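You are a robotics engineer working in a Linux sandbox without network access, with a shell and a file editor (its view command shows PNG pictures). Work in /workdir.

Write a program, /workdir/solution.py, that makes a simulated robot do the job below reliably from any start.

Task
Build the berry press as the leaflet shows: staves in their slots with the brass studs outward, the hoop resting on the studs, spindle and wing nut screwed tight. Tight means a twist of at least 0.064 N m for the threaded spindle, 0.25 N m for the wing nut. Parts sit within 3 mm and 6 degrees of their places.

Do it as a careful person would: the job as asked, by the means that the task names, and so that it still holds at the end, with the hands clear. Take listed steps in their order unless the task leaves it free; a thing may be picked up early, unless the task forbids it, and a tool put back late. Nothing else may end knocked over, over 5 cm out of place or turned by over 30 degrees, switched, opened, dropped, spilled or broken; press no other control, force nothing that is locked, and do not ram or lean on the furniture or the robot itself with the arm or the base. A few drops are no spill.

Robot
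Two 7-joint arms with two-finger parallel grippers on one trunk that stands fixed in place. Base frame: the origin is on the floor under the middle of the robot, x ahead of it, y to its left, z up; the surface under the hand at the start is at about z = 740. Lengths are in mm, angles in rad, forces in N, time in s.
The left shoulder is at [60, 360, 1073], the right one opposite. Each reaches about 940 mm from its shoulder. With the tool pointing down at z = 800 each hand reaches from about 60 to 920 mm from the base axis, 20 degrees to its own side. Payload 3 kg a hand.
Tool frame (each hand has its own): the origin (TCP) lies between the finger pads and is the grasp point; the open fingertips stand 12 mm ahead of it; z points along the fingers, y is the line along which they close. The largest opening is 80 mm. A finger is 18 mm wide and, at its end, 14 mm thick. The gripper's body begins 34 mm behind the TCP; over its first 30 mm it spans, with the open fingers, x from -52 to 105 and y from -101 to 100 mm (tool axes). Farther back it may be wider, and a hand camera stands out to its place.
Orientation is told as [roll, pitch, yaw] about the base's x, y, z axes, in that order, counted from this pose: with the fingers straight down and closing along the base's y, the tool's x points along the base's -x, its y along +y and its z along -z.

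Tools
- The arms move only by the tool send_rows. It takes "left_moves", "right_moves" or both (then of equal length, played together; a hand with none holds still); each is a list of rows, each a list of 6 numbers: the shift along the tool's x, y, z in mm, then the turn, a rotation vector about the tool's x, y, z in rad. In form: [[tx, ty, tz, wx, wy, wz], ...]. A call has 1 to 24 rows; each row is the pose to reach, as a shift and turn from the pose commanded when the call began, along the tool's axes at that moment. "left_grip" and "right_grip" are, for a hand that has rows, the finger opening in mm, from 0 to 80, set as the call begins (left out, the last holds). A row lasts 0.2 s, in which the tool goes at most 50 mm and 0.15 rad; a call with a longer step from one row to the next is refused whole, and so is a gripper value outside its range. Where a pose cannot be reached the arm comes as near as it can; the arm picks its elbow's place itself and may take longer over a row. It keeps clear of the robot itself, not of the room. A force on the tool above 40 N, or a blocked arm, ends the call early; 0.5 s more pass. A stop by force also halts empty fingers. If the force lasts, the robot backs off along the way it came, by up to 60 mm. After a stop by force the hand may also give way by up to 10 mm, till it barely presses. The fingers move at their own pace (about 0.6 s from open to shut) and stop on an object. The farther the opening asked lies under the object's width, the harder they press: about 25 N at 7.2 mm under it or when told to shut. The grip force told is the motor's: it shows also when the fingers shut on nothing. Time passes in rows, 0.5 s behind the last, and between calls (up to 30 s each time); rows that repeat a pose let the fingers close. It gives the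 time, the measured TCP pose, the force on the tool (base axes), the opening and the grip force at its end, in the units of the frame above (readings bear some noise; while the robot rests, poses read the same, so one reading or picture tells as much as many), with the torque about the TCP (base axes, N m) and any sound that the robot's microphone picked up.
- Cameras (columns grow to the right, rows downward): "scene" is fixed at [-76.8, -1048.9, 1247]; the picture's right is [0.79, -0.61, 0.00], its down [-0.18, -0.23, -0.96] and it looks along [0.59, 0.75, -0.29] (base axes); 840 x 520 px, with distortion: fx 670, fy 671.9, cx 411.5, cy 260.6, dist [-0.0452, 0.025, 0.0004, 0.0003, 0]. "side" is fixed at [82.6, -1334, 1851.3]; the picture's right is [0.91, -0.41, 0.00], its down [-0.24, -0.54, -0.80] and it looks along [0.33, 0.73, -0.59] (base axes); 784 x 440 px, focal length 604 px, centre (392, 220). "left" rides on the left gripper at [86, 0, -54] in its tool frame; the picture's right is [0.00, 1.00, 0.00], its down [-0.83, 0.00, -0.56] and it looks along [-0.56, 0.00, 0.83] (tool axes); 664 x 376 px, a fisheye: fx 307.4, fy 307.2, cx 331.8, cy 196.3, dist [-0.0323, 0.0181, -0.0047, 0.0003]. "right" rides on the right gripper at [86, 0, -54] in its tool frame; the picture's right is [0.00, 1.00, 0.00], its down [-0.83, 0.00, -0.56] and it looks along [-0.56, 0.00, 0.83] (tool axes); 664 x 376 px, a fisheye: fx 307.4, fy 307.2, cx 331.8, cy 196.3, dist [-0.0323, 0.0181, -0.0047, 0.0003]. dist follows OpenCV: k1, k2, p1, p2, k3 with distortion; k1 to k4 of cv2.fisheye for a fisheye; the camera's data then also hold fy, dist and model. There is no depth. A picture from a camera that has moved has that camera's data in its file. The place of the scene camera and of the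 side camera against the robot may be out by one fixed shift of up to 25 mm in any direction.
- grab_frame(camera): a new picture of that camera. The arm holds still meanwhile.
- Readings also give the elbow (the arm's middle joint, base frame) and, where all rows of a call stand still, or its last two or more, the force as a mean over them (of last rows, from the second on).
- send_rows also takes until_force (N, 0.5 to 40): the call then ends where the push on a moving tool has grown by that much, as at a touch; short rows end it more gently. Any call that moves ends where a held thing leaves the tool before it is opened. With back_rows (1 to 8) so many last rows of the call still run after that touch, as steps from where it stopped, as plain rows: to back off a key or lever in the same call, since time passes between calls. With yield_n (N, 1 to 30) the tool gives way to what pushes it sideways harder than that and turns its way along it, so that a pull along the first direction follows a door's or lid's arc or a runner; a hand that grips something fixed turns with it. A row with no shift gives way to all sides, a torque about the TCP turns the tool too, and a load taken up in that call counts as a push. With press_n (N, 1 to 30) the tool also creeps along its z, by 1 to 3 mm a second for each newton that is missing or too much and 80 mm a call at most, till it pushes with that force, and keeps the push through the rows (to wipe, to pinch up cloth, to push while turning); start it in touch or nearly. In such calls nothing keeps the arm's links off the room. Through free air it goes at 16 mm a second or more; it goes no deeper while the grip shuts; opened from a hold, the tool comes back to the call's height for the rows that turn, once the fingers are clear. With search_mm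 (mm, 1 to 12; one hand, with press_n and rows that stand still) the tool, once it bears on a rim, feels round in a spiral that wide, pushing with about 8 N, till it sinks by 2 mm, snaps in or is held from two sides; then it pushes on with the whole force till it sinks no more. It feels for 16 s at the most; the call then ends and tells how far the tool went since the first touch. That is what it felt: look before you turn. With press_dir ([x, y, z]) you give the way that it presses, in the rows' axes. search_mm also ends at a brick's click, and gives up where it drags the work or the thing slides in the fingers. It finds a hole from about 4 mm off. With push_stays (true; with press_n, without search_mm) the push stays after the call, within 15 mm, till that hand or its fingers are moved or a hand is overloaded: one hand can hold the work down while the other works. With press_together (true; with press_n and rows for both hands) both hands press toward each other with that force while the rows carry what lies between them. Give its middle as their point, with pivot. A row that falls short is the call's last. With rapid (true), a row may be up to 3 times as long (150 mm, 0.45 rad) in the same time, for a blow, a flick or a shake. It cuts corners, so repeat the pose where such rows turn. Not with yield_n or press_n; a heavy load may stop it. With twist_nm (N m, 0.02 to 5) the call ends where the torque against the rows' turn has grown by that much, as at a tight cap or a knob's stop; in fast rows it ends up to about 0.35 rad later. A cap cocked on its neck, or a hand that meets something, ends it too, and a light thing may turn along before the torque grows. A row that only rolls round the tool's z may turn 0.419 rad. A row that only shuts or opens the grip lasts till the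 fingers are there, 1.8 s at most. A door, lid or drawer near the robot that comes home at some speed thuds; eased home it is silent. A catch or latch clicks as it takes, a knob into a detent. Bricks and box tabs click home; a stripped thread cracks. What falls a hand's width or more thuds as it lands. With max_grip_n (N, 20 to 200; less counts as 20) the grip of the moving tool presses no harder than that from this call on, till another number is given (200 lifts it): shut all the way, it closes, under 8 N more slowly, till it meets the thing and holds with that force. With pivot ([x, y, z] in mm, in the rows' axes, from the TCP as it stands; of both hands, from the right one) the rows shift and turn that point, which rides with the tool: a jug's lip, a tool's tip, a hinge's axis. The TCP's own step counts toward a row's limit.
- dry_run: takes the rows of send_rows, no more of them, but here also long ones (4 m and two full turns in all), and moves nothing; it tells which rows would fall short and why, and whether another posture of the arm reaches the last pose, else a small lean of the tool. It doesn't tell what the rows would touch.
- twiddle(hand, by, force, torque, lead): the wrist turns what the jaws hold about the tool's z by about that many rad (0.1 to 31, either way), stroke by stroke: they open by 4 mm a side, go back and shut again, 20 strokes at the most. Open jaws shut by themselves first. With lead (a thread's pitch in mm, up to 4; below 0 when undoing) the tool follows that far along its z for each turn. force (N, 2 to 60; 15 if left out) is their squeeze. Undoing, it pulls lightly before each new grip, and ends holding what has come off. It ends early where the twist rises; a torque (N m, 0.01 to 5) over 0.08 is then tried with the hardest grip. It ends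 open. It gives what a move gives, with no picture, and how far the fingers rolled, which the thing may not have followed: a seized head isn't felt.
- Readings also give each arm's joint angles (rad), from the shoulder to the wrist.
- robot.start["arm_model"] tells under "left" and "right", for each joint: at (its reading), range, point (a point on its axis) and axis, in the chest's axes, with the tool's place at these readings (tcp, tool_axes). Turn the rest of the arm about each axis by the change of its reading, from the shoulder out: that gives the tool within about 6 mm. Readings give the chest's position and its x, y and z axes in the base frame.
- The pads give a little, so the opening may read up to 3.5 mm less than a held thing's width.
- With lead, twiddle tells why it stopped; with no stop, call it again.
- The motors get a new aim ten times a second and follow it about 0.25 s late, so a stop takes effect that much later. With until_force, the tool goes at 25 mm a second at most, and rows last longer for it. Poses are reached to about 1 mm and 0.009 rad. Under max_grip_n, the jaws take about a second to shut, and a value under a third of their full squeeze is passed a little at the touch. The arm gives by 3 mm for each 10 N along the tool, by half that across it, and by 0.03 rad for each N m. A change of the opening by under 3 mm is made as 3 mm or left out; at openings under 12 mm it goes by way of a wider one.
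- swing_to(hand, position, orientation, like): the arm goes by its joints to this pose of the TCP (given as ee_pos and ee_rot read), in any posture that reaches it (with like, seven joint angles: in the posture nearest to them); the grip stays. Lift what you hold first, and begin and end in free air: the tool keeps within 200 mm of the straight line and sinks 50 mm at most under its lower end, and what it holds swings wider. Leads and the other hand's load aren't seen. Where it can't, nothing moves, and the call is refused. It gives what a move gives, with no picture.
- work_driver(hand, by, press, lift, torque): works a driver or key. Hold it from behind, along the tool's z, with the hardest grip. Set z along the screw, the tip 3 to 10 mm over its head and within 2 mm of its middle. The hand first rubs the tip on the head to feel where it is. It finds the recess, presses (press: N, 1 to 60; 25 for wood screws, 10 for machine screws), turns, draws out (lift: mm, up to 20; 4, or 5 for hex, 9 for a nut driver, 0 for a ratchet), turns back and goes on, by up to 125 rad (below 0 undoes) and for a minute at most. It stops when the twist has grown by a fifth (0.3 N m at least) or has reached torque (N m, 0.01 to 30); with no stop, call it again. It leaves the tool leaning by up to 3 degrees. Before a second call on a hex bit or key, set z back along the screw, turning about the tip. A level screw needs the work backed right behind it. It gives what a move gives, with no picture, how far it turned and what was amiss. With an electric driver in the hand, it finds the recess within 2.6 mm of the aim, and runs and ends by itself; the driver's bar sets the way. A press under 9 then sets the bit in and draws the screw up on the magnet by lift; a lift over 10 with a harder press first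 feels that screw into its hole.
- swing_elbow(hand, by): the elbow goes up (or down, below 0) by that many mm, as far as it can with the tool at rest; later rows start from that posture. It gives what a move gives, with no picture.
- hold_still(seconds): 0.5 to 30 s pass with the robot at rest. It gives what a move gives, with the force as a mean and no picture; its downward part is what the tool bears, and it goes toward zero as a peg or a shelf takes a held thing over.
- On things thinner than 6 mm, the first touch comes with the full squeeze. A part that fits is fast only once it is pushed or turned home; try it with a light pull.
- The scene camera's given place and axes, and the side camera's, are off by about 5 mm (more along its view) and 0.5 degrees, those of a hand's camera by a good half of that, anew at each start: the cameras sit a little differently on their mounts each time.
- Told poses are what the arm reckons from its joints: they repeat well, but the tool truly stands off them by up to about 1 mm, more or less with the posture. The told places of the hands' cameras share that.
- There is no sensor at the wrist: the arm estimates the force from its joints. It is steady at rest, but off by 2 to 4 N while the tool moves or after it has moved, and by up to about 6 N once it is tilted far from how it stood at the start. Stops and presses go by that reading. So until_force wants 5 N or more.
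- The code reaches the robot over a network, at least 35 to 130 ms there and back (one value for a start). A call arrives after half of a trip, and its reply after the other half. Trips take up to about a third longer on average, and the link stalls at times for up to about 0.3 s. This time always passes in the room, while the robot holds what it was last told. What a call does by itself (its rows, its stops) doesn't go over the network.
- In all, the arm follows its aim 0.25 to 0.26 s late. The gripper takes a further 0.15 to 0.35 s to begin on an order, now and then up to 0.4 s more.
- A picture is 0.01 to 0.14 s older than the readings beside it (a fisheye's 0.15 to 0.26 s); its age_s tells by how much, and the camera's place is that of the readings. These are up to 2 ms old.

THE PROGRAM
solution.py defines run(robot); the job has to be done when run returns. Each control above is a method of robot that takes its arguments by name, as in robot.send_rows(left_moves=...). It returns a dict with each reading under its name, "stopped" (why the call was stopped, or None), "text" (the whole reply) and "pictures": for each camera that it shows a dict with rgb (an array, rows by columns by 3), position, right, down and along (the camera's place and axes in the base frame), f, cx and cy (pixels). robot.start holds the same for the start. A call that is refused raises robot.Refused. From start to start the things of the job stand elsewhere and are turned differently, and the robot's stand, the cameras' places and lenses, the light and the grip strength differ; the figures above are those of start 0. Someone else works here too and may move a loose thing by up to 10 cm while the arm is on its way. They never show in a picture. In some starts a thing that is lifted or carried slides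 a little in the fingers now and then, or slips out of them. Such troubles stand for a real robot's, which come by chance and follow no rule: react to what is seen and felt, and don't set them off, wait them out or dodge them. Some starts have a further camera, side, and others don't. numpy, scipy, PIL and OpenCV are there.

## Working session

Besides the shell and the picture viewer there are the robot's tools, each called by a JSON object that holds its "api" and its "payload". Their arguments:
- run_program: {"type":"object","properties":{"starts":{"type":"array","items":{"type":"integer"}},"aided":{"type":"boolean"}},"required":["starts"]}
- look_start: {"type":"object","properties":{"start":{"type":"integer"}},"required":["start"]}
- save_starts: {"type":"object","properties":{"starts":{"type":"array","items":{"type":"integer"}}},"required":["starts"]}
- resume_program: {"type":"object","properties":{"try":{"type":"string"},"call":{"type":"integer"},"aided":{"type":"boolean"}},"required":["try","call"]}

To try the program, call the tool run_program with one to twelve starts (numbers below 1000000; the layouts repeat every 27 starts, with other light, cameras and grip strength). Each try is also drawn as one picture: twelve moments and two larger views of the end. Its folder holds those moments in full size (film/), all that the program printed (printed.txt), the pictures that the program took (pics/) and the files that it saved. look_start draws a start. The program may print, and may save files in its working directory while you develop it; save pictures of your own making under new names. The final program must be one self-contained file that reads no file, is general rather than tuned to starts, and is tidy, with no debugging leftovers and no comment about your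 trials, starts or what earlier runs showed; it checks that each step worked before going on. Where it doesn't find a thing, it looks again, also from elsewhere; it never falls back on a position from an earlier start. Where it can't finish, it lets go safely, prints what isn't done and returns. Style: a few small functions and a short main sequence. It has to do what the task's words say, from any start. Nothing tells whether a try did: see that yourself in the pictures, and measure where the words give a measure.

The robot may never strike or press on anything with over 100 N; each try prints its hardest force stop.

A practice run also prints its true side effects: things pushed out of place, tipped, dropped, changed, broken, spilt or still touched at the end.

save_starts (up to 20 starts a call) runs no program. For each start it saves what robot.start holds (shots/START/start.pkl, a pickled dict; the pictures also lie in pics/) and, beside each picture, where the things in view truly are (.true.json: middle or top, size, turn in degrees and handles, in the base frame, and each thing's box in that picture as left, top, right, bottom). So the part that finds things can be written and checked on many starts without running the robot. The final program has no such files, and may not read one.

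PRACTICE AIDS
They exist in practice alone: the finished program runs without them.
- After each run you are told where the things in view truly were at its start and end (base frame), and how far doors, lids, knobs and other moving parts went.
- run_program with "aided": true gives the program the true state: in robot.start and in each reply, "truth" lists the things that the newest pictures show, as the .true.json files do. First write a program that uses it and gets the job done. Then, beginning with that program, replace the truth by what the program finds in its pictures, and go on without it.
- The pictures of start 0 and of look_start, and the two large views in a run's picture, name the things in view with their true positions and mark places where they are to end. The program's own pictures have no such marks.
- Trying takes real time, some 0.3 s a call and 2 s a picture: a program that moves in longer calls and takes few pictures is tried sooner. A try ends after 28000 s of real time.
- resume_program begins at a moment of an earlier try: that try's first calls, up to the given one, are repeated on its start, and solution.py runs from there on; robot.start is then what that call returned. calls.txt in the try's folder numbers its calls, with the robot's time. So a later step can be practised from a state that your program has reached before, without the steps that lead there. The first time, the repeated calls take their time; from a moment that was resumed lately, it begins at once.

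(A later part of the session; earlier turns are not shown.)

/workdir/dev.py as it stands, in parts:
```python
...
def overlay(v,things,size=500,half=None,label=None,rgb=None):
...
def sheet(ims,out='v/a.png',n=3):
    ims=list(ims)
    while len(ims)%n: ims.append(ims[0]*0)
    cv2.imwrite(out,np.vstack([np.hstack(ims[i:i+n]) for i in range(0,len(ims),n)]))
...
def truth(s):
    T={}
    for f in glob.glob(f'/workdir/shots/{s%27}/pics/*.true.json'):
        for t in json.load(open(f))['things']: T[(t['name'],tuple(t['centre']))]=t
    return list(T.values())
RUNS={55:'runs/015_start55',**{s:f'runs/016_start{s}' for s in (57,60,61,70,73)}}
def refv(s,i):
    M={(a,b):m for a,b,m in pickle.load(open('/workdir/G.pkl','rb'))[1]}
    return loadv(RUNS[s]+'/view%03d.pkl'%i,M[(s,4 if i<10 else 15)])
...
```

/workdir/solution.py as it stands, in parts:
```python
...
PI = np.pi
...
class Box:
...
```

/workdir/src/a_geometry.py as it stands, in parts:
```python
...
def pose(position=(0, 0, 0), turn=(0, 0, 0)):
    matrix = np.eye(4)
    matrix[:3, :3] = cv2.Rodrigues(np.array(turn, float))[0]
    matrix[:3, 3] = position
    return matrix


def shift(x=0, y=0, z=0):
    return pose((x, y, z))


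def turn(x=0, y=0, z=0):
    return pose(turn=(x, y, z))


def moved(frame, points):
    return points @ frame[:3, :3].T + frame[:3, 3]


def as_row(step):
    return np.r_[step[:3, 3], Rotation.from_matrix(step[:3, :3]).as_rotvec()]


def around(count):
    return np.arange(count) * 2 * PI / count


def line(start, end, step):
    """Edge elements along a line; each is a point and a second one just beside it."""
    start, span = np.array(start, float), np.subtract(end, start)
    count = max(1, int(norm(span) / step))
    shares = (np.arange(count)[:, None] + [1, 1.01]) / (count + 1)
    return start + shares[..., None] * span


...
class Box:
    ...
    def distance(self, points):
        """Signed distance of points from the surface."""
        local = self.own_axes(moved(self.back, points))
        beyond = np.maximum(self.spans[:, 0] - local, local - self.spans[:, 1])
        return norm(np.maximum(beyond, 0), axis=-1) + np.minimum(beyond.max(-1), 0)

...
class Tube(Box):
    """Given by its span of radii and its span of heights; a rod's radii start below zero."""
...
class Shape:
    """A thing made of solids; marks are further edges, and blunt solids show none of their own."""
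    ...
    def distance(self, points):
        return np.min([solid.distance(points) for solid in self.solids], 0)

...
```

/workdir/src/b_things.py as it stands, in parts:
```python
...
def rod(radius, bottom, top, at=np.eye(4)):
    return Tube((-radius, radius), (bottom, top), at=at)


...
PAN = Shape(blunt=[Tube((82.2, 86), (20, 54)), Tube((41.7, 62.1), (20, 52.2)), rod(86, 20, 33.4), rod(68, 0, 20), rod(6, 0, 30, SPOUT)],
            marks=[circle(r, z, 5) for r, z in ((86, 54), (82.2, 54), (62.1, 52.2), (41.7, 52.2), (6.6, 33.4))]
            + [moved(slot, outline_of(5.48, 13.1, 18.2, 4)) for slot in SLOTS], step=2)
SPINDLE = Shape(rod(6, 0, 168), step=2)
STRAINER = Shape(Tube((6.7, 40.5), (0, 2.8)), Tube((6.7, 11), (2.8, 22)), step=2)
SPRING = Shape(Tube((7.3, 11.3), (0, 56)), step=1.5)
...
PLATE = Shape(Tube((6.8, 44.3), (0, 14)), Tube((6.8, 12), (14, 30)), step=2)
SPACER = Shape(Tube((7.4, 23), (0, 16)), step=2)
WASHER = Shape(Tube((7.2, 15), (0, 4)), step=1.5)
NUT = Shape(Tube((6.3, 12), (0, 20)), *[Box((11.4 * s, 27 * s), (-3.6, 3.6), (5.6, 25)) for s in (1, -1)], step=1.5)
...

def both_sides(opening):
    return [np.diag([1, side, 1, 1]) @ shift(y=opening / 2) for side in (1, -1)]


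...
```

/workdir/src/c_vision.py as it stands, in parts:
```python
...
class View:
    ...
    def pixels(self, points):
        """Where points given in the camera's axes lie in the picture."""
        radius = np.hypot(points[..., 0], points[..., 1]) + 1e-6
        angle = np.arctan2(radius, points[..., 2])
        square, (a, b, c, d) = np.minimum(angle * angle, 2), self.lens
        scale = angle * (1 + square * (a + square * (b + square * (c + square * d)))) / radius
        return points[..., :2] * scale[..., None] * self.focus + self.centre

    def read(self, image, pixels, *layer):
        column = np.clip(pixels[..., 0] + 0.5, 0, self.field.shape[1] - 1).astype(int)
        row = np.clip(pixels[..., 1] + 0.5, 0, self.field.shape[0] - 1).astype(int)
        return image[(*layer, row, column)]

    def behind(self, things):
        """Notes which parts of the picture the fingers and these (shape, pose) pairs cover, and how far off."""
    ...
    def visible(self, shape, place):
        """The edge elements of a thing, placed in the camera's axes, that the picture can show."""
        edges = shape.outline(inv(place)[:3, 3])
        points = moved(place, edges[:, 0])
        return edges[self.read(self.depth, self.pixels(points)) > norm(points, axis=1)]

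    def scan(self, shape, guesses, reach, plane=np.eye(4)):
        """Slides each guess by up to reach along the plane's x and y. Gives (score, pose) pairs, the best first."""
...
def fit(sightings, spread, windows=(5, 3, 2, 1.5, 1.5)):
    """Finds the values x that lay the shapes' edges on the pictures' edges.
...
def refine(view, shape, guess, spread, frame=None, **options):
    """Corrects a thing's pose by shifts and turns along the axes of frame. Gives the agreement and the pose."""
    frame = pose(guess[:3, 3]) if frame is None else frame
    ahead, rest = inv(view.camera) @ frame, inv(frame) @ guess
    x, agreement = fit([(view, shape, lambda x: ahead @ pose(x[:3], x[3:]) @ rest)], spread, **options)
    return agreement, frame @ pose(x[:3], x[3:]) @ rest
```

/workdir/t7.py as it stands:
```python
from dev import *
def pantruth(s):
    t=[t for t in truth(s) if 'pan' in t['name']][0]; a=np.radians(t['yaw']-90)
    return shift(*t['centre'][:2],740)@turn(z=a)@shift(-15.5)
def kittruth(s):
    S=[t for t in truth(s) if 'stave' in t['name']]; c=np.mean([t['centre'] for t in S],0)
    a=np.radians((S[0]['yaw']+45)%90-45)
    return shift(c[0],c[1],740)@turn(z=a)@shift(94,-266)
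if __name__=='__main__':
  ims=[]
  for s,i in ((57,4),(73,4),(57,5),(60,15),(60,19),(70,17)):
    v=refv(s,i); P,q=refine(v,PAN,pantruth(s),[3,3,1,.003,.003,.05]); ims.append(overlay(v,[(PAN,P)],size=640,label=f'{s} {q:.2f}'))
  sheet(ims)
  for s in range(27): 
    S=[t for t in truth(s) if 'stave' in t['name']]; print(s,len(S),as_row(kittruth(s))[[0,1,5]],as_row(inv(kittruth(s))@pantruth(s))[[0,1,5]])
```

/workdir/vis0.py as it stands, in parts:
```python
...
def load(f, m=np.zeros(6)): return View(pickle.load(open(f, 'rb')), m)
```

```bash
cd /workdir; cat > t9.py <<'E'
from t7 import *
K={}
for s in RUNS:
  for i in (1,10):
    v=refv(s,i).behind([]); t=time.time()
    R=v.scan(BENCH,[shift(x,y,740)@turn(z=a) for x in (700,800) for y in range(-200,201,100) for a in np.arange(-.12,.13,.03)],50)
    q,T=refine(v,BENCH,R[0][1],[5,5,2,.005,.005,.03],windows=(8,5,3,2,1.5))
    t1=time.time()-t
    R2=v.scan(PAN,[shift(x,y,740) for x in range(650,951,60) for y in range(-240,241,60)],30)
    R3=v.scan(PAN,[R2[0][1]@turn(z=a) for a in around(12)/10],4)
    q2,P=refine(v,PAN,R3[0][1],[3,3,2,.005,.005,.05])
    print(s,i,np.array([R[0][0],R[4][0],q,t1]),as_row(inv(kittruth(s))@T),'|',np.array([R2[0][0],R2[3][0],R3[0][0],q2,time.time()-t-t1]),as_row(inv(pantruth(s))@P)[:3])
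    K[s]=T
# fixtures
for s in RUNS:
    V=[refv(s,i).behind([]) for i in (2,3,11,12,13,14)]
    B=Shape(*BENCH.solids[:2],step=6)
    x,q=fit([(v,B,(lambda x,v=v:inv(v.camera)@K[s]@pose(x[:3],x[3:]))) for v in V],[3,3,2,.003,.003,.02]); T=K[s]@pose(x[:3],x[3:]); K[s]=T
    out=[]
    for j,so in enumerate(BENCH.solids):
        W=V[:1] if j in (2,3) else V[:2] if j==0 else V[2:]
        S=Shape(so,step=2)
        x,q=fit([(v,S,(lambda x,v=v:inv(v.camera)@T@pose(x[:3]))) for v in W],[3,3,1]); out.append(str(np.round(np.r_[x,q],1)))
    print(s,round(T[2,3],1),*out)
pickle.dump(K,open('K.pkl','wb'))
sheet([overlay(refv(s,i).behind([]),[(BENCH if i==2 else Shape(BENCH.solids[1],*BENCH.solids[4:]),K[s])],size=900,half=170) for s,i in ((57,2),(73,11),(73,14),(60,12))],n=2)
E
python3 t9.py
```

```text
55 1 [0.595 0.529 0.665 1.4  ] [ 3.709  1.278 -0.572  0.     0.007  0.005] | [0.717 0.402 0.783 0.905 0.395] [ 0.218 -0.123 -0.223]
55 10 [0.597 0.48  0.738 1.482] [4.487 2.377 0.525 0.001 0.009 0.008] | [0.713 0.413 0.768 0.92  0.482] [0.771 1.301 0.614]
57 1 [0.672 0.518 0.64  1.467] [ 0.171  0.043 -0.217 -0.001  0.008 -0.01 ] | [0.749 0.426 0.763 0.931 0.428] [-0.076  0.558 -0.316]
57 10 [0.629 0.513 0.676 1.815] [ 1.029 -0.582 -0.175  0.001  0.008 -0.006] | [0.755 0.445 0.78  0.934 0.407] [-0.559 -0.286  0.083]
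60 1 [0.666 0.512 0.641 1.406] [ 3.316  1.14  -0.886 -0.     0.008  0.006] | [0.752 0.396 0.753 0.866 0.405] [ 0.182  0.699 -0.792]
60 10 [0.683 0.517 0.649 1.395] [ 3.768 -0.035 -0.816  0.001  0.008  0.005] | [0.756 0.446 0.77  0.903 0.39 ] [ 0.094  0.555 -0.284]
61 1 [0.619 0.556 0.671 1.588] [-0.086 -1.011 -0.452  0.001  0.008 -0.008] | [0.768 0.432 0.771 0.911 0.46 ] [-1.048  0.984 -0.542]
61 10 [0.646 0.513 0.651 1.441] [-0.411 -0.235 -0.891  0.     0.01  -0.005] | [0.75  0.431 0.765 0.923 0.409] [-0.287 -0.626 -0.671]
70 1 [0.697 0.492 0.716 1.399] [ 2.088  0.75  -0.647 -0.     0.009  0.   ] | [0.733 0.382 0.786 0.948 0.396] [-0.323  0.784 -0.415]
70 10 [0.67  0.471 0.728 1.364] [ 2.431  0.175 -1.315  0.001  0.009 -0.001] | [0.725 0.426 0.779 0.945 0.438] [-0.326  0.233 -0.771]
73 1 [0.623 0.451 0.691 1.377] [ 1.631  2.114 -1.414  0.001  0.009  0.002] | [0.787 0.563 0.785 0.958 0.391] [ 0.314 -0.933 -1.432]
73 10 [0.591 0.473 0.683 1.489] [ 2.994  1.815  1.673  0.002  0.006 -0.001] | [0.781 0.502 0.784 0.94  0.522] [-0.848 -0.72   2.098]
55 739.8 [-1.3 -0.5 -0.1  0.7] [0.  0.2 0.2 0.8] [-1.5  1.5  2.7  0.6] [-1.2  1.5  2.5  0.4] [-0.1 -0.1  1.5  0.9] [-1.   0.3 -0.1  0.5] [ 1.1 -1.1 -0.2  0.5]
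57 739.3 [-1.2  0.1  0.4  0.7] [0.  0.  0.2 0.8] [-0.4 -0.9 -1.4  0.7] [ 0.3 -1.2  0.2  0.4] [-0.9 -0.3  2.2  0.9] [-2.5  0.8  2.3  0.6] [ 0.8 -1.   0.2  0.5]
60 738.9 [-1.2  0.1  0.4  0.8] [-0.   0.   0.2  0.8] [-0.6  0.   0.8  0.6] [ 0.7 -1.2 -0.5  0.3] [-1.1 -0.2  2.4  0.9] [-1.4 -0.2  1.9  0.5] [-0.1 -0.8  0.8  0.5]
61 738.8 [-0.2 -0.4  0.8  0.7] [0.  0.2 0.1 0.8] [ 0.9 -1.4 -1.1  0.7] [ 0.7 -0.3  0.4  0.5] [-0.8  0.1  2.1  0.9] [-0.4 -0.1 -0.2  0.5] [ 0.7 -0.8  0.2  0.5]
70 739.2 [-1.  -0.4  0.6  0.8] [0.  0.1 0.  0.9] [-1.1  1.4  2.5  0.7] [-1.1  1.4  2.4  0.5] [-1.1  0.1  2.8  0.9] [-1.1 -0.1 -0.   0.5] [ 0.7 -0.7  0.8  0.5]
73 741.1 [-2.5  0.8 -2.6  0.7] [-0.  -0.   0.2  0.7] [0.4 1.7 0.2 0.5] [-3.7  0.4  4.1  0.4] [-0.5 -0.2  1.9  0.8] [-0.6 -0.4 -0.7  0.5] [ 1.1 -1.2 -0.3  0.5]
```

View /workdir/v/a.png

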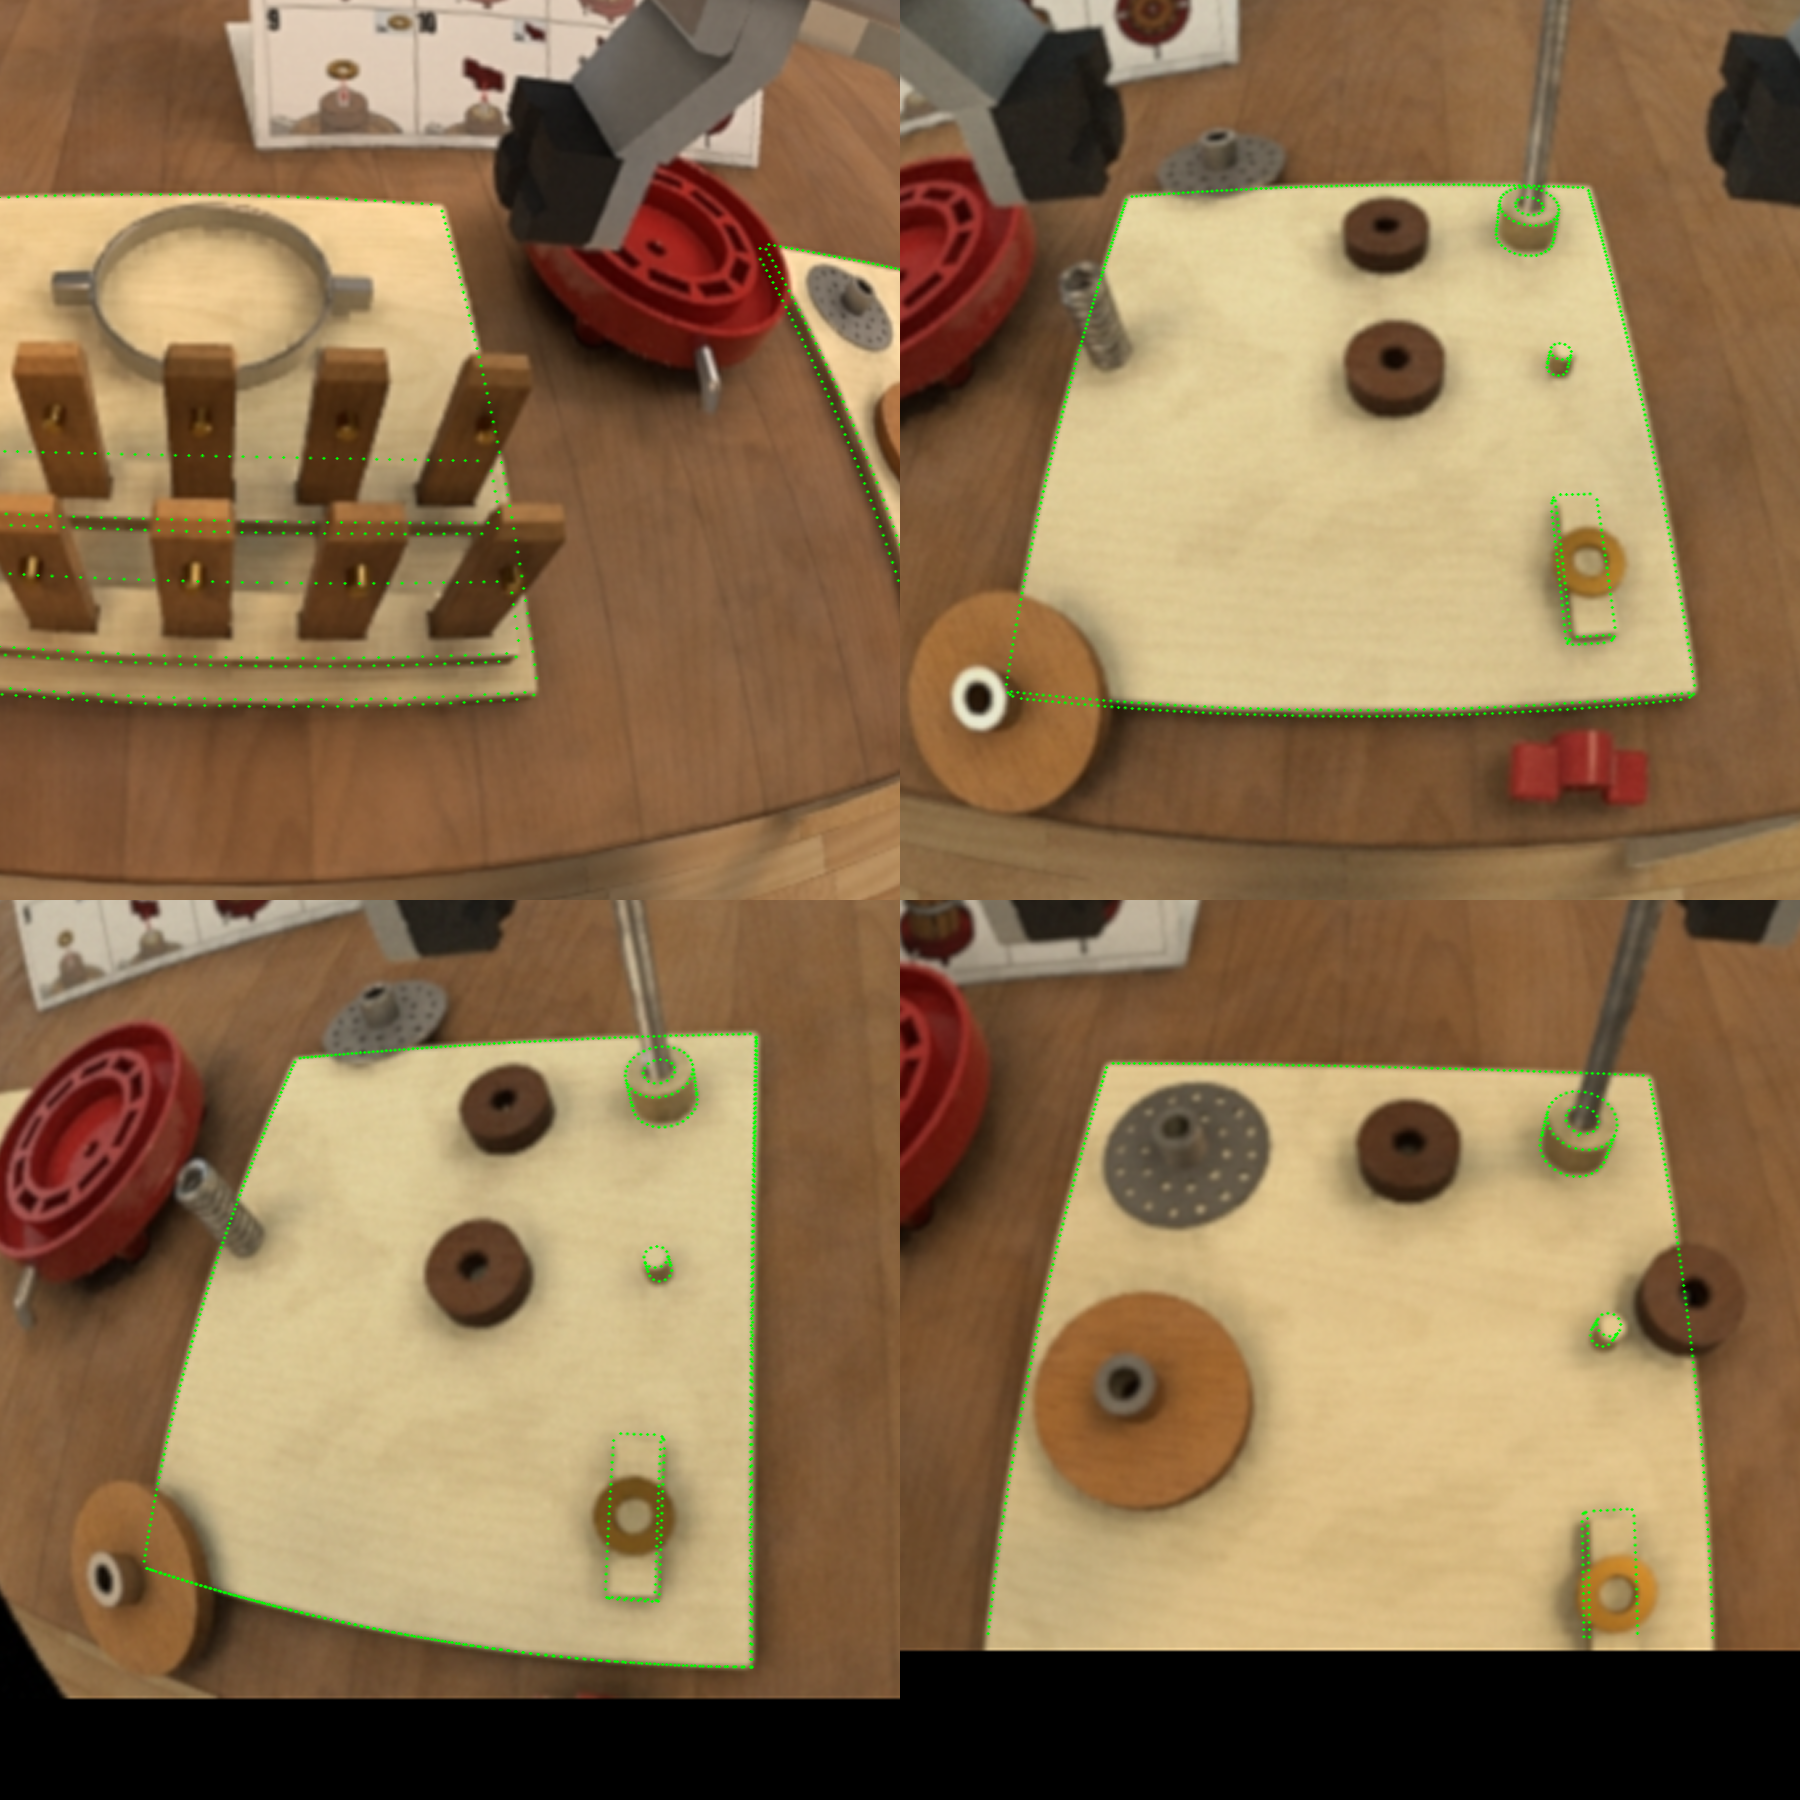

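```bash
cd /workdir; cat > t10.py <<'E'
from t7 import *
K=pickle.load(open('K.pkl','rb'))
for s in RUNS:
    V=[refv(s,i).behind([]) for i in (1,2,3,10,11,12,13,14)]
    out=[]
    T=pose(np.r_[K[s][:2,3],740],(0,0,as_row(K[s])[5]))
    for g in (1,-1):
      W=V[:4] if g>0 else V[3:]
      for a,b,sp in (((-150,126,10),(-150,404,10),0),((150,126,10),(150,404,10),0),((-150,126,10),(150,126,10),1),((-150,404,10),(150,404,10),1)):
        S=Shape(marks=[line(a,b,4)*(1,g,1)])
        w=[v for v in W if len(v.visible(S,inv(v.camera)@T))>20]
        spread=np.array([.01,.01,.01]); spread[sp]=3
        x,q=fit([(v,S,(lambda x,v=v:inv(v.camera)@T@pose(x[:3]))) for v in w],spread,windows=(3,2,1.5)); out.append(x[sp])
    print(s,np.round(out,1), as_row(inv(T)@kittruth(s)))
E
python3 t10.py
```

```text
55 [-0.3 -2.3 -0.7 -0.5  0.4 -1.   0.5 -0.1] [-4.415 -1.838  0.     0.     0.    -0.007]
57 [-0.  -2.  -0.3 -0.   0.1 -2.   0.  -0.2] [-0.92  -0.073  0.     0.     0.     0.006]
60 [-0.5 -2.6 -0.1 -0.2 -0.  -2.3 -0.1 -0. ] [-3.783 -0.836  0.     0.     0.    -0.006]
61 [ 0.3 -1.7 -0.5 -0.5  0.1 -2.6 -0.   0.5] [0.262 0.008 0.    0.    0.    0.007]
70 [-0.2 -2.3 -0.5 -0.3  0.2 -2.5  0.   0.2] [-2.234 -0.641  0.     0.     0.     0.   ]
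73 [-1.9 -4.6  1.1  0.5  0.2 -0.1  0.9 -0.6] [-2.943 -1.501  0.     0.     0.     0.001]
```

```bash
cd /workdir; python3 - <<'E'
s=open('/workdir/src/b_things.py').read()
a=s.index("BENCH = "); b=s.index("def both_sides")
s=s[:a]+'''BENCH = Shape(*[Box((-149, 149), (126 * s, 404 * s), (0, 10)) for s in (1, -1)],
              *[Box((x - 16, x + 16), (135, 395), (10, 20)) for x in (-120, -60)],
              Tube((7.5, 16), (10, 34), at=shift(105, -360)), rod(5, 10, 24, shift(12, -365)),
              Box((-124, -61), (-372, -354), (10, 19.3)), step=6)


'''+s[b:]
open('/workdir/src/b_things.py','w').write(s)
E
cat > t11.py <<'E'
from t7 import *
K=pickle.load(open('K.pkl','rb'))
def spun(rest,n,span=2*PI): return [turn(z=a*span/2/PI)@rest for a in around(n)]
I=np.eye(4)
KINDS=dict(plate=(PLATE,[I]),strainer=(STRAINER,[I]),spacer=(SPACER,[I]),spacer2=(SPACER,[I]),washer=(WASHER,[I]),
  nut=(NUT,spun(I,10,PI)+spun(shift(z=12)@turn(x=PI/2)@shift(z=-12),20)),spring=(SPRING,[I]+spun(shift(z=11.3)@turn(y=PI/2)@shift(z=-28),14,PI)))
NUDGES=[I]+[turn(.2*np.cos(a),.2*np.sin(a)) for a in around(8)]
def search(v,shape,rests,spots):
    R=v.scan(shape,[shift(x,y,745)@r for x,y in spots for r in rests],35)
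    out=[]
    for sc,g in R[:8]:
        if any(norm(g[:2,3]-o[2][:2,3])<6 and g[:3,2]@o[2][:3,2]>.9 for o in out): continue
        c=pose(moved(g,shape.points).mean(0))
        s2,g2=v.scan(shape,[c@n@turn(z=a)@inv(c)@g for n in NUDGES for a in ((-.1,0,.1) if len(rests)>1 else (0,))],7)[0]
        q,T=refine(v,shape,g2,[3,3,5,.08,.08,.1],frame=pose(moved(g2,shape.points).mean(0)),windows=(3,2,1.5,1.5))
        out.append((q,s2,T,sc))
    return sorted(out,key=lambda o:-(o[0]+o[1]))
if __name__=='__main__':
  ims=[]
  for s in RUNS:
    for i in (11,12):
        v=refv(s,i); known=[(PAN,pantruth(s)),(SPINDLE,K[s]@shift(104,-360,10))]
        spots=[moved(K[s],np.array([x,y,0]))[:2] for x in range(-210,281,70) for y in range(-520,-20,70)]
        line_=[]
        for name,(shape,rests) in KINDS.items():
            t=time.time(); v.behind(known); R=search(v,shape,rests,spots)
            q,s2,T,sc=R[0]; other=[o for o in R if norm(moved(o[2],shape.points).mean(0)-moved(T,shape.points).mean(0))>20]
            o=other[0] if other else (0,0)
            line_.append(f'{name} {q:.2f}/{s2:.2f} ({o[0]:.2f}/{o[1]:.2f}) z{T[2,3]:.0f} {time.time()-t:.1f}s')
            ims.append(overlay(v,[(shape,T)],size=160,label=f'{s} {q:.2f} {s2:.2f}'))
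            if q>.5: known.append((shape,T))
        print(s,i,' | '.join(line_),flush=True)
  sheet(ims,n=14)
E
python3 t11.py
```

```text
55 11 plate 0.52/0.75 (0.44/0.52) z746 0.7s | strainer 0.58/0.73 (0.49/0.41) z746 0.5s | spacer 0.89/0.75 (0.89/0.63) z748 0.3s | spacer2 0.89/0.63 (0.55/0.49) z749 0.3s | washer 0.75/0.76 (0.55/0.61) z743 0.3s | nut 0.80/0.59 (0.61/0.46) z751 8.6s | spring 0.83/0.72 (0.74/0.58) z744 2.9s
55 12 plate 0.76/0.74 (0.52/0.54) z750 0.6s | strainer 0.80/0.72 (0.43/0.32) z750 0.6s | spacer 0.90/0.74 (0.91/0.64) z750 0.3s | spacer2 0.91/0.64 (0.48/0.49) z748 0.3s | washer 0.86/0.52 (0.57/0.45) z746 0.3s | nut 0.60/0.46 (0.49/0.49) z762 9.2s | spring 0.60/0.57 (0.51/0.41) z753 3.3s
57 11 plate 0.92/0.67 (0.55/0.49) z750 0.7s | strainer 0.68/0.74 (0.38/0.44) z745 0.5s | spacer 0.93/0.75 (0.81/0.60) z748 0.3s | spacer2 0.81/0.60 (0.67/0.52) z744 0.3s | washer 0.68/0.77 (0.72/0.60) z745 0.3s | nut 0.66/0.64 (0.74/0.55) z740 8.4s | spring 0.84/0.67 (0.76/0.63) z745 2.9s
57 12 plate 0.89/0.66 (0.48/0.55) z751 0.7s | strainer 0.57/0.74 (0.47/0.34) z747 0.6s | spacer 0.91/0.76 (0.65/0.47) z750 0.3s | spacer2 0.65/0.47 (0.43/0.49) z741 0.3s | washer 0.68/0.44 (0.56/0.55) z744 0.3s | nut 0.64/0.49 (0.54/0.46) z758 9.4s | spring 0.71/0.58 (0.64/0.43) z757 3.1s
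60 11 plate 0.90/0.65 (0.51/0.55) z750 0.6s | strainer 0.64/0.72 (0.44/0.43) z745 0.5s | spacer 0.92/0.74 (0.94/0.73) z748 0.3s | spacer2 0.94/0.73 (0.54/0.52) z750 0.3s | washer 0.72/0.76 (0.54/0.62) z744 0.3s | nut 0.66/0.50 (0.55/0.46) z759 9.0s | spring 0.66/0.51 (0.63/0.49) z745 2.8s
60 12 plate 0.86/0.68 (0.40/0.55) z751 0.6s | strainer 0.83/0.75 (0.75/0.34) z749 0.6s | spacer 0.91/0.77 (0.91/0.68) z749 0.3s | spacer2 0.91/0.68 (0.49/0.46) z750 0.3s | washer 0.82/0.77 (0.47/0.47) z751 0.3s | nut 0.74/0.43 (0.46/0.47) z759 8.8s | spring 0.66/0.49 (0.58/0.43) z749 3.1s
61 11 plate 0.91/0.75 (0.55/0.47) z749 0.6s | strainer 0.69/0.57 (0.42/0.37) z744 0.5s | spacer 0.91/0.74 (0.84/0.65) z749 0.3s | spacer2 0.84/0.65 (0.54/0.55) z746 0.3s | washer 0.65/0.76 (0.56/0.56) z746 0.3s | nut 0.59/0.57 (0.58/0.46) z749 8.5s | spring 0.71/0.55 (0.74/0.50) z768 2.9s
61 12 plate 0.81/0.74 (0.43/0.40) z749 0.6s | strainer 0.68/0.63 (0.51/0.38) z745 0.5s | spacer 0.89/0.65 (0.71/0.77) z746 0.3s | spacer2 0.71/0.77 (0.65/0.55) z754 0.3s | washer 0.76/0.76 (0.69/0.35) z749 0.3s | nut 0.66/0.46 (0.53/0.50) z758 8.9s | spring 0.77/0.53 (0.48/0.42) z749 3.1s
70 11 plate 0.89/0.62 (0.51/0.53) z750 0.7s | strainer 0.66/0.72 (0.43/0.44) z745 0.6s | spacer 0.93/0.77 (0.93/0.76) z748 0.3s | spacer2 0.93/0.76 (0.56/0.44) z750 0.3s | washer 0.71/0.75 (0.48/0.53) z754 0.3s | nut 0.83/0.63 (0.74/0.49) z752 8.4s | spring 0.71/0.60 (0.71/0.56) z756 2.9s
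70 12 plate 0.91/0.77 (0.42/0.54) z750 0.7s | strainer 0.71/0.73 (0.37/0.36) z747 0.6s | spacer 0.88/0.75 (0.83/0.41) z750 0.3s | spacer2 0.83/0.41 (0.53/0.47) z751 0.3s | washer 0.75/0.73 (0.57/0.47) z758 0.3s | nut 0.86/0.59 (0.69/0.53) z749 9.0s | spring 1.00/0.42 (0.95/0.41) z756 3.1s
73 11 plate 0.86/0.72 (0.48/0.47) z750 0.6s | strainer 0.78/0.62 (0.39/0.44) z744 0.5s | spacer 0.90/0.76 (0.90/0.74) z749 0.3s | spacer2 0.90/0.74 (0.46/0.52) z751 0.3s | washer 0.62/0.76 (0.66/0.55) z755 0.3s | nut 0.76/0.58 (0.69/0.51) z747 8.6s | spring 0.88/0.64 (0.75/0.51) z747 2.9s
73 12 plate 0.37/0.47 (0.45/0.32) z742 0.6s | strainer 0.75/0.70 (0.31/0.39) z745 0.6s | spacer 0.91/0.77 (0.88/0.77) z752 0.3s | spacer2 0.88/0.77 (0.59/0.45) z752 0.3s | washer 0.71/0.78 (0.64/0.59) z755 0.3s | nut 0.68/0.53 (0.00/0.00) z760 9.0s | spring 0.86/0.43 (0.65/0.52) z762 3.2s
```

View /workdir/v/a.png

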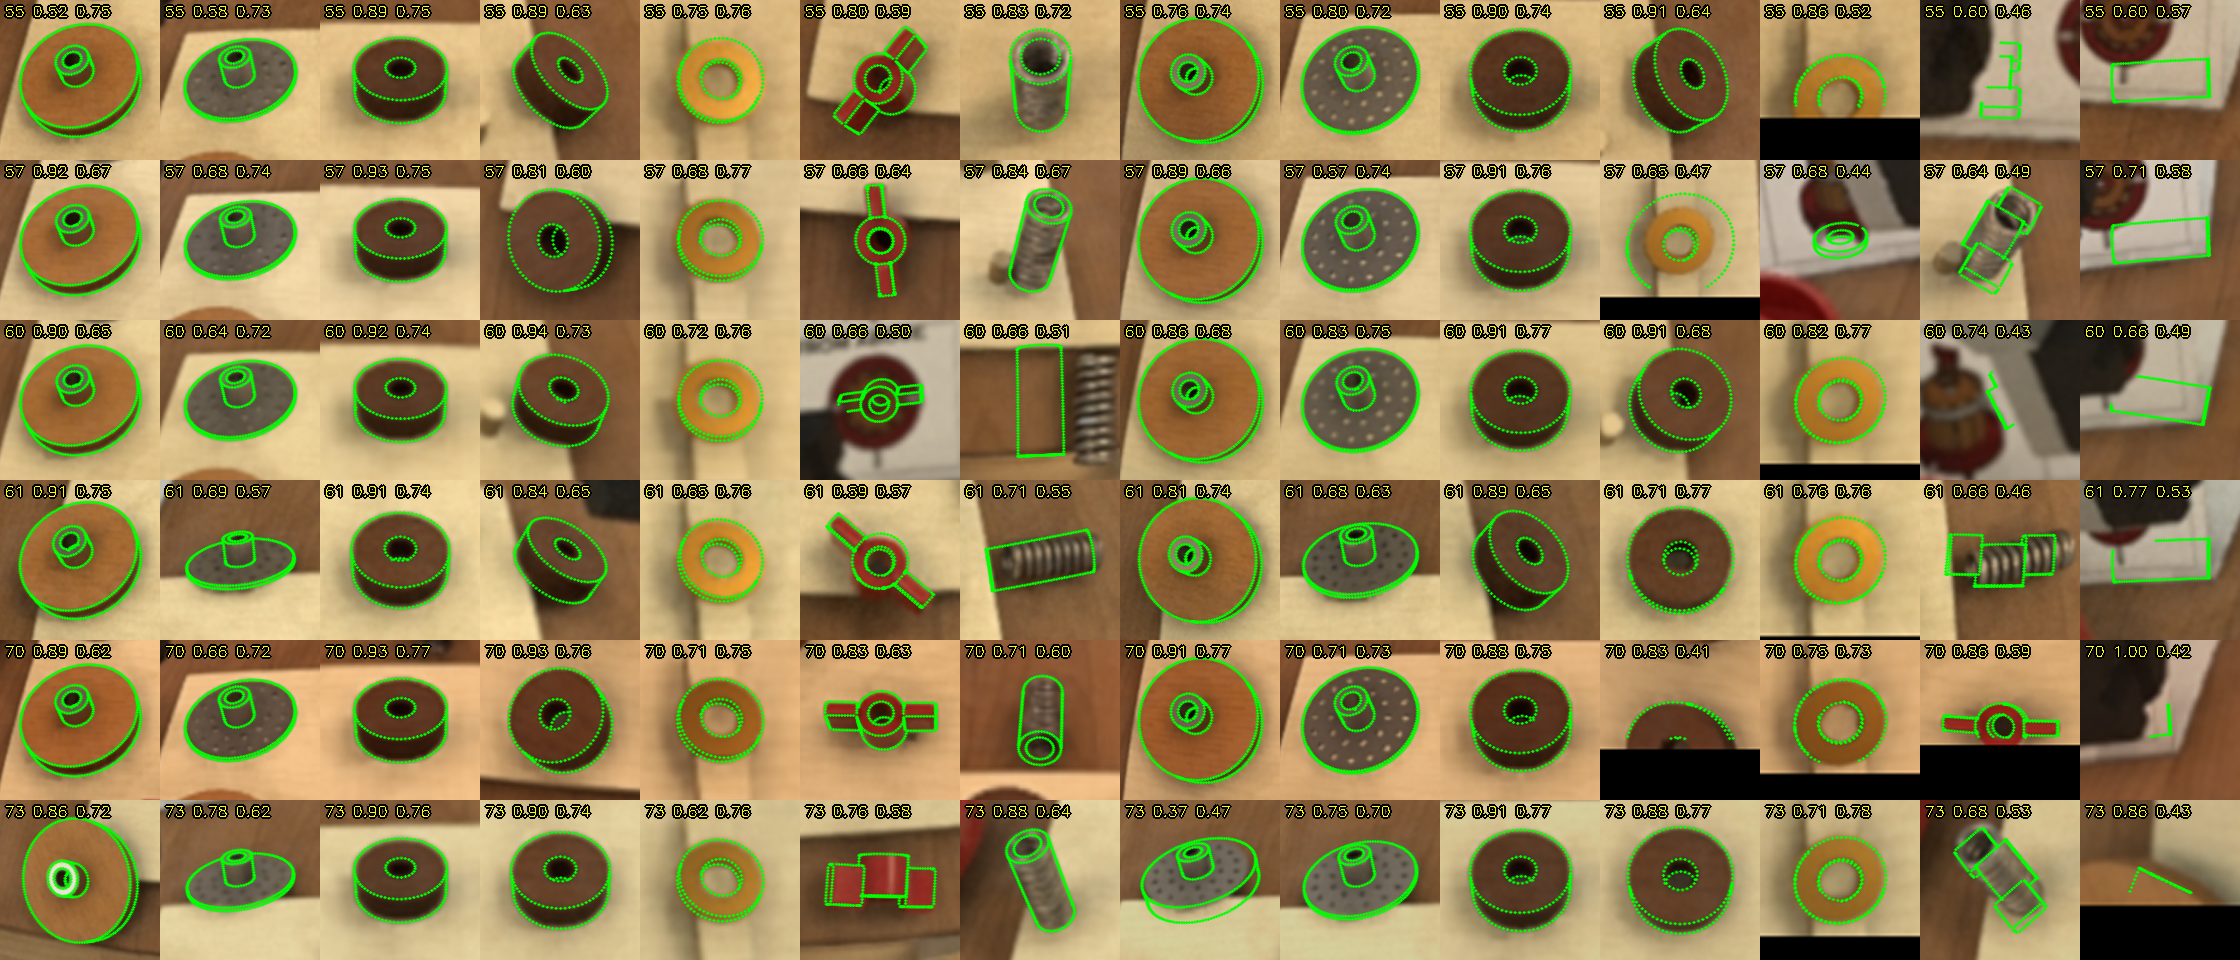

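```bash
cd /workdir; cat > t12.py <<'E'
from t11 import *
def core(shape):
    rng=np.random.default_rng(0); P=rng.uniform(shape.points.min(0),shape.points.max(0),(20000,3)); return P[shape.distance(P)<-1][:80]
def col(v,shape,T):
    p=moved(inv(v.camera)@T,core(shape)); px=v.pixels(p); ok=v.read(v.depth,px)>norm(p,axis=1)
    if ok.mean()<.5: return None
    L=np.log(v.read(v.light,px[ok])+1e-3); return np.median(np.c_[L[:,0]-L[:,1],L[:,1]-L[:,2],L[:,1]],0)
ALL={}; C={}
for s in RUNS:
    v=refv(s,11); known=[(PAN,pantruth(s)),(SPINDLE,K[s]@shift(104,-360,10))]; things={'pan':known[0],'spindle':known[1]}
    spots=[moved(K[s],np.array([x,y,0]))[:2] for x in range(-210,281,70) for y in range(-520,-20,70)]
    for name,(shape,rests) in KINDS.items():
        if s==60 and name in('nut','spring'): continue
        v.behind(known); T=search(v,shape,rests,spots)[0][2]; known.append((shape,T)); things[name]=(shape,T)
    things['board']=(Shape(BENCH.solids[1]),K[s]); things['lboard']=(Shape(BENCH.solids[0]),K[s]); things['table']=(Shape(Box((-180,-60),(-60,60),(-3,1))),K[s])
    things['stave']=(STAVE,K[s]@shift(-120,161,10)@turn(z=PI)); ALL[s]=things
    for i in (1,2,10,11,12,13,14):
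        v=refv(s,i).behind([]); ref=col(v,BENCH,K[s])
        if ref is None: ref=col(v,*things['board']) if i>9 else col(v,*things['lboard'])
        if ref is None: continue
        C.setdefault('ref',[]).append(ref)
        for n,(sh,T) in things.items():
            c=col(v,sh,T)
            if c is not None: C.setdefault(n,[]).append(c-ref)
pickle.dump({s:{n:T for n,(sh,T) in a.items()} for s,a in ALL.items()},open('ALL.pkl','wb'))
for n,c in C.items(): c=np.array(c); print(f'{n:9s}',len(c),np.median(c,0),c.min(0),c.max(0))
E
python3 t12.py
```

```text
ref       42 [ 0.303  0.746 -1.521] [ 0.202  0.603 -2.188] [ 0.549  0.853 -1.15 ]
pan       42 [ 2.581 -0.415 -3.856] [ 2.013 -0.488 -4.48 ] [ 2.801 -0.357 -3.24 ]
spindle   38 [-0.001 -0.271 -1.563] [-0.074 -0.368 -1.95 ] [ 0.097 -0.081 -0.489]
plate     41 [ 0.624  0.661 -0.942] [ 0.502  0.374 -1.495] [ 0.658  0.721 -0.242]
strainer  42 [-0.041 -0.32  -1.396] [-0.153 -0.467 -1.917] [ 0.036 -0.188  0.152]
spacer    42 [ 0.595  0.147 -2.246] [ 0.45  -0.023 -2.676] [ 0.684  0.356 -1.661]
spacer2   38 [ 0.611  0.187 -2.178] [ 0.49   0.01  -3.231] [ 0.714  0.31  -1.489]
washer    36 [ 0.356  0.947 -0.689] [ 0.006 -0.226 -2.042] [0.591 1.651 0.196]
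nut       28 [ 1.984 -0.117 -2.874] [ 0.878 -0.337 -4.076] [ 2.317  0.042 -1.284]
spring    30 [ 0.043 -0.172 -1.428] [-0.048 -0.31  -2.815] [ 0.268  0.091 -0.435]
board     42 [-0.019 -0.05   0.391] [-0.142 -0.124 -0.073] [0.008 0.014 1.033]
lboard    36 [ 0.012  0.024 -0.151] [-0.019 -0.    -0.623] [0.066 0.052 0.348]
table     42 [ 0.472  0.289 -1.222] [ 0.358  0.086 -1.731] [ 0.518  0.356 -0.56 ]
stave     28 [ 0.556  0.653 -1.668] [ 0.494  0.484 -2.215] [ 0.617  0.778 -0.977]
```

```bash
cd /workdir; grep -h -i -B1 -A3 "fall short" runs/*/printed.txt | cut -c1-420 | head -40; python3 -c "
import pickle; st=pickle.load(open('shots/3/start.pkl','rb')); print(st['arm_model']['left'])"; python3 - <<'E'
import sys; sys.path.insert(0,'/workdir')
from t7 import *
for s in range(27):
    print(s,'  '.join(f"{t['name'].split()[-1]} {np.round(t['centre']).astype(int)} y{t['yaw']} t{t['tilt']}" for t in sorted(truth(s),key=lambda t:t['name']) if 'stave' not in t['name'] and 'pan' not in t['name']))
E
```

```text
sx=659.10(0.23) sy=-50.35(0.08) sz=767.60(0.64) srx=-0.18(0.04) sry=0.49(0.16) med 0.183 134
{'stopped': None, 'text': 'left hand would fall short: row 15 (row 15: joint 7 at its end (1 is at the shoulder); short by 0.0 mm and 0.07 rad; another posture of the arm reaches the last pose)', 'left hand would fall short': 'row 15 (row 15: joint 7 at its end (1 is at the shoulder); short by 0.0 mm and 0.07 rad; another posture of the arm reaches the last pose)'}
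[640.2  50.1 989.9] [0.001, 0.003, 0.303] [ 0.396  0.408  0.108  1.723 -0.049  1.018  0.826] [242.1, 273.9, 1330.0] None
[639.8  49.9 990.2] [0.002, 0.003, 0.605] [ 0.433  0.407  0.066  1.721 -0.028  1.018  1.114] [240.0, 271.0, 1330.9] None
[639.7  49.7 990. ] [0.003, 0.005, 0.901] [ 0.468  0.407  0.024  1.723 -0.007  1.016  1.396] [237.9, 267.9, 1331.0] None
--
chest axes: [[1.0, 0.0, 0.0001], [0.0, 1.0, -0.0001], [-0.0001, 0.0001, 1.0]]
{'stopped': None, 'text': 'left hand would fall short: row 11, 12, 13, 14, 15 (row 11: joint 7 at its end (1 is at the shoulder); short by 0.0 mm and 0.052 rad; another posture of the arm reaches the last pose)', 'left hand would fall short': 'row 11, 12, 13, 14, 15 (row 11: joint 7 at its end (1 is at the shoulder); short by 0.0 mm and 0.052 rad; another posture of the arm reaches the last pose)'}
[ 659.7 -100.5  989.2] [0.0, 0.002, 0.302] [ 0.874  0.792 -0.351  1.134  0.262  1.255  0.843] [261.0, 163.9, 1239.9] None
[660.3 -99.7 989.7] [-0.001, 0.0, 0.606] [ 0.897  0.798 -0.391  1.136  0.293  1.258  1.131] [259.0, 161.1, 1239.0] None
[ 659.8 -100.3  989.6] [0.003, 0.003, 0.901] [ 0.92   0.81  -0.429  1.126  0.325  1.272  1.415] [258.1, 158.1, 1236.3] None
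{'at': [0.09372, -0.46548, 0.12741, 2.4583, 0.06301, 1.14529, 0.18221], 'range': [[-2.86234, 2.86234], [-1.72788, 1.72788], [-2.86234, 2.86234], [0.10472, 3.03687], [-2.86234, 2.86234], [-0.57596, 3.12414], [-3.64774, 2.07694]], 'point': [[60.0, 360.0, 0.0], [60.0, 360.0, 0.0], [-81.2, 373.3, 282.4], [-9.4, 356.0, 319.1], [367.2, 281.5, 236.0], [367.2, 281.5, 236.0], [453.8, 265.5, 129.0]], 'axis': [[0.0, 0.0, -1.0], [0.0935, 0.9956, 0.0], [0.4468, -0.042, -0.8936], [0.2059, 0.9769, 0.0571], [-0.8962, 0.1648, 0.4119], [0.1807, 0.9835, -0.0003], [-0.0009, 0.0005, 1.0]], 'slides': [False, False, False, False, False, False, False], 'tcp': [453.9, 265.5, 29.0], 'tool_axes': [[-1.0, -0.0006, -0.0009], [-0.0006, 1.0, -0.0005], [0.0009, -0.0005, -1.0]]}
0 spacer [ 837 -335  758] y-89.0 t0  plate [ 640 -201  765] y-32.0 t0  spring [ 765 -495  751] y4.0 t90  hoop [793 212 758] y-89.0 t0  disc [ 835 -232  761] y-89.0 t0
1 spacer [ 821 -234  758] y-91.0 t0  plate [ 702 -132  765] y-91.0 t0  spring [ 622 -240  778] y-104.0 t0  hoop [792 314 758] y-91.0 t0  disc [ 822 -131  761] y-91.0 t0
2 spacer [ 798 -426  753] y124.0 t14  plate [ 727 -184  765] y-89.0 t0  spring [ 737 -446  751] y180.0 t90  hoop [801 265 758] y-89.0 t0  disc [ 834 -149  761] y4.0 t0
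3 spacer [ 844 -280  758] y-91.0 t0  plate [ 726 -176  765] y-91.0 t0  spring [ 757 -377  778] y-160.0 t0  hoop [822 269 758] y-91.0 t0  disc [ 846 -177  761] y-91.0 t0
4 spacer [ 862 -235  758] y-91.0 t0  plate [ 744 -132  765] y-91.0 t0  spring [ 657 -173  778] y-95.0 t0  hoop [834 314 758] y-91.0 t0  disc [850 -99 761] y13.0 t0
5 spacer [ 843 -384  758] y-89.0 t0  plate [ 721 -286  765] y-89.0 t0  spring [ 640 -260  778] y-42.0 t0  hoop [795 163 758] y-89.0 t0  disc [ 841 -281  761] y-89.0 t0
6 spacer [ 841 -294  758] y-92.0 t0  plate [ 724 -190  765] y-92.0 t0  spring [ 559 -368  751] y86.0 t90  hoop [822 254 758] y-92.0 t0  disc [ 844 -191  761] y-92.0 t0
7 spacer [ 838 -474  753] y-117.0 t14  plate [ 689 -202  765] y84.0 t0  spring [ 674 -492  751] y-177.0 t90  hoop [815 215 758] y-90.0 t0  disc [ 919 -242  758] y92.0 t10
8 spacer [ 839 -436  758] y-93.0 t0  plate [ 725 -329  765] y-93.0 t0  spring [ 633 -403  778] y-46.0 t0  hoop [834 113 758] y-93.0 t0  disc [ 897 -312  761] y2.0 t0
9 spacer [ 839 -337  758] y-90.0 t0  plate [ 604 -214  765] y179.0 t0  spring [ 740 -459  778] y-123.0 t0  hoop [800 211 758] y-90.0 t0  disc [ 824 -210  761] y102.0 t0
10 spacer [ 849 -323  758] y-93.0 t0  plate [ 735 -216  765] y-93.0 t0  spring [ 635 -324  778] y-108.0 t0  hoop [844 226 758] y-93.0 t0  disc [ 855 -220  761] y-93.0 t0
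11 spacer [ 834 -340  758] y-91.0 t0  plate [ 653 -195  765] y-89.0 t0  spring [ 679 -500  751] y0.0 t90  hoop [807 209 758] y-91.0 t0  disc [ 881 -219  761] y-90.0 t0
12 spacer [ 798 -376  753] y103.0 t14  plate [ 715 -132  765] y-90.0 t0  spring [ 750 -315  778] y-90.0 t0  hoop [800 315 758] y-90.0 t0  disc [ 835 -130  761] y-90.0 t0
13 spacer [ 790 -375  753] y-125.0 t14  plate [ 715 -132  765] y-90.0 t0  spring [ 606 -245  778] y105.0 t0  hoop [800 315 758] y-90.0 t0  disc [ 835 -130  761] y-90.0 t0
14 spacer [ 835 -340  758] y-90.0 t0  plate [ 715 -239  765] y-90.0 t0  spring [ 776 -442  778] y121.0 t0  hoop [801 208 758] y-90.0 t0  disc [ 832 -199  761] y176.0 t0
15 spacer [ 823 -474  753] y-99.0 t15  plate [ 715 -232  765] y-90.0 t0  spring [ 591 -365  778] y37.0 t0  hoop [800 215 758] y-90.0 t0  disc [ 898 -204  759] y156.0 t13
16 spacer [ 835 -283  758] y-90.0 t0  plate [ 715 -182  765] y-90.0 t0  spring [ 938 -301  751] y-90.0 t90  hoop [800 265 758] y-90.0 t0  disc [ 835 -180  761] y-90.0 t0
17 spacer [ 847 -325  758] y-92.0 t0  plate [ 730 -220  765] y-92.0 t0  spring [ 567 -254  751] y91.0 t90  hoop [829 224 758] y-92.0 t0  disc [ 850 -222  761] y-92.0 t0
18 spacer [ 821 -240  758] y-91.0 t0  plate [590 -87 765] y-24.0 t0  spring [ 733 -399  751] y176.0 t90  hoop [800 309 758] y-91.0 t0  disc [ 824 -137  761] y-91.0 t0
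19 spacer [ 837 -244  758] y-89.0 t0  plate [581 -96 764] y33.0 t12  spring [ 762 -108  778] y93.0 t0  hoop [792 304 758] y-89.0 t0  disc [ 917 -140  757] y-92.0 t9
20 spacer [ 839 -139  758] y-90.0 t0  plate [615  15 765] y104.0 t0  spring [ 770 -296  751] y-178.0 t90  hoop [800 408 758] y-90.0 t0  disc [838 -36 761] y-90.0 t0
21 spacer [ 857 -390  758] y-88.0 t0  plate [ 734 -292  765] y-88.0 t0  spring [ 651 -398  778] y62.0 t0  hoop [807 157 758] y-88.0 t0  disc [ 854 -287  761] y-88.0 t0
22 spacer [ 854 -337  758] y-91.0 t0  plate [ 737 -233  765] y-91.0 t0  spring [ 608 -423  778] y-29.0 t0  hoop [831 212 758] y-91.0 t0  disc [ 857 -234  761] y-91.0 t0
23 spacer [ 852 -338  758] y-90.0 t0  plate [ 600 -177  763] y-171.0 t12  spring [ 738 -190  778] y72.0 t0  hoop [818 210 758] y-90.0 t0  disc [ 852 -235  761] y-90.0 t0
24 spacer [ 841 -442  758] y-93.0 t0  plate [ 620 -266  764] y-131.0 t13  spring [ 701 -541  778] y175.0 t0  hoop [836 107 758] y-93.0 t0  disc [ 847 -339  761] y-93.0 t0
25 spacer [ 828 -388  758] y-91.0 t0  plate [ 650 -221  764] y95.0 t12  spring [ 602 -420  778] y125.0 t0  hoop [798 160 758] y-91.0 t0  disc [ 829 -285  761] y-91.0 t0
26 spacer [ 850 -434  758] y-88.0 t0  plate [ 598 -306  765] y132.0 t14  spring [ 561 -527  751] y-84.0 t90  hoop [799 112 758] y-88.0 t0  disc [ 847 -332  761] y-88.0 t0
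```

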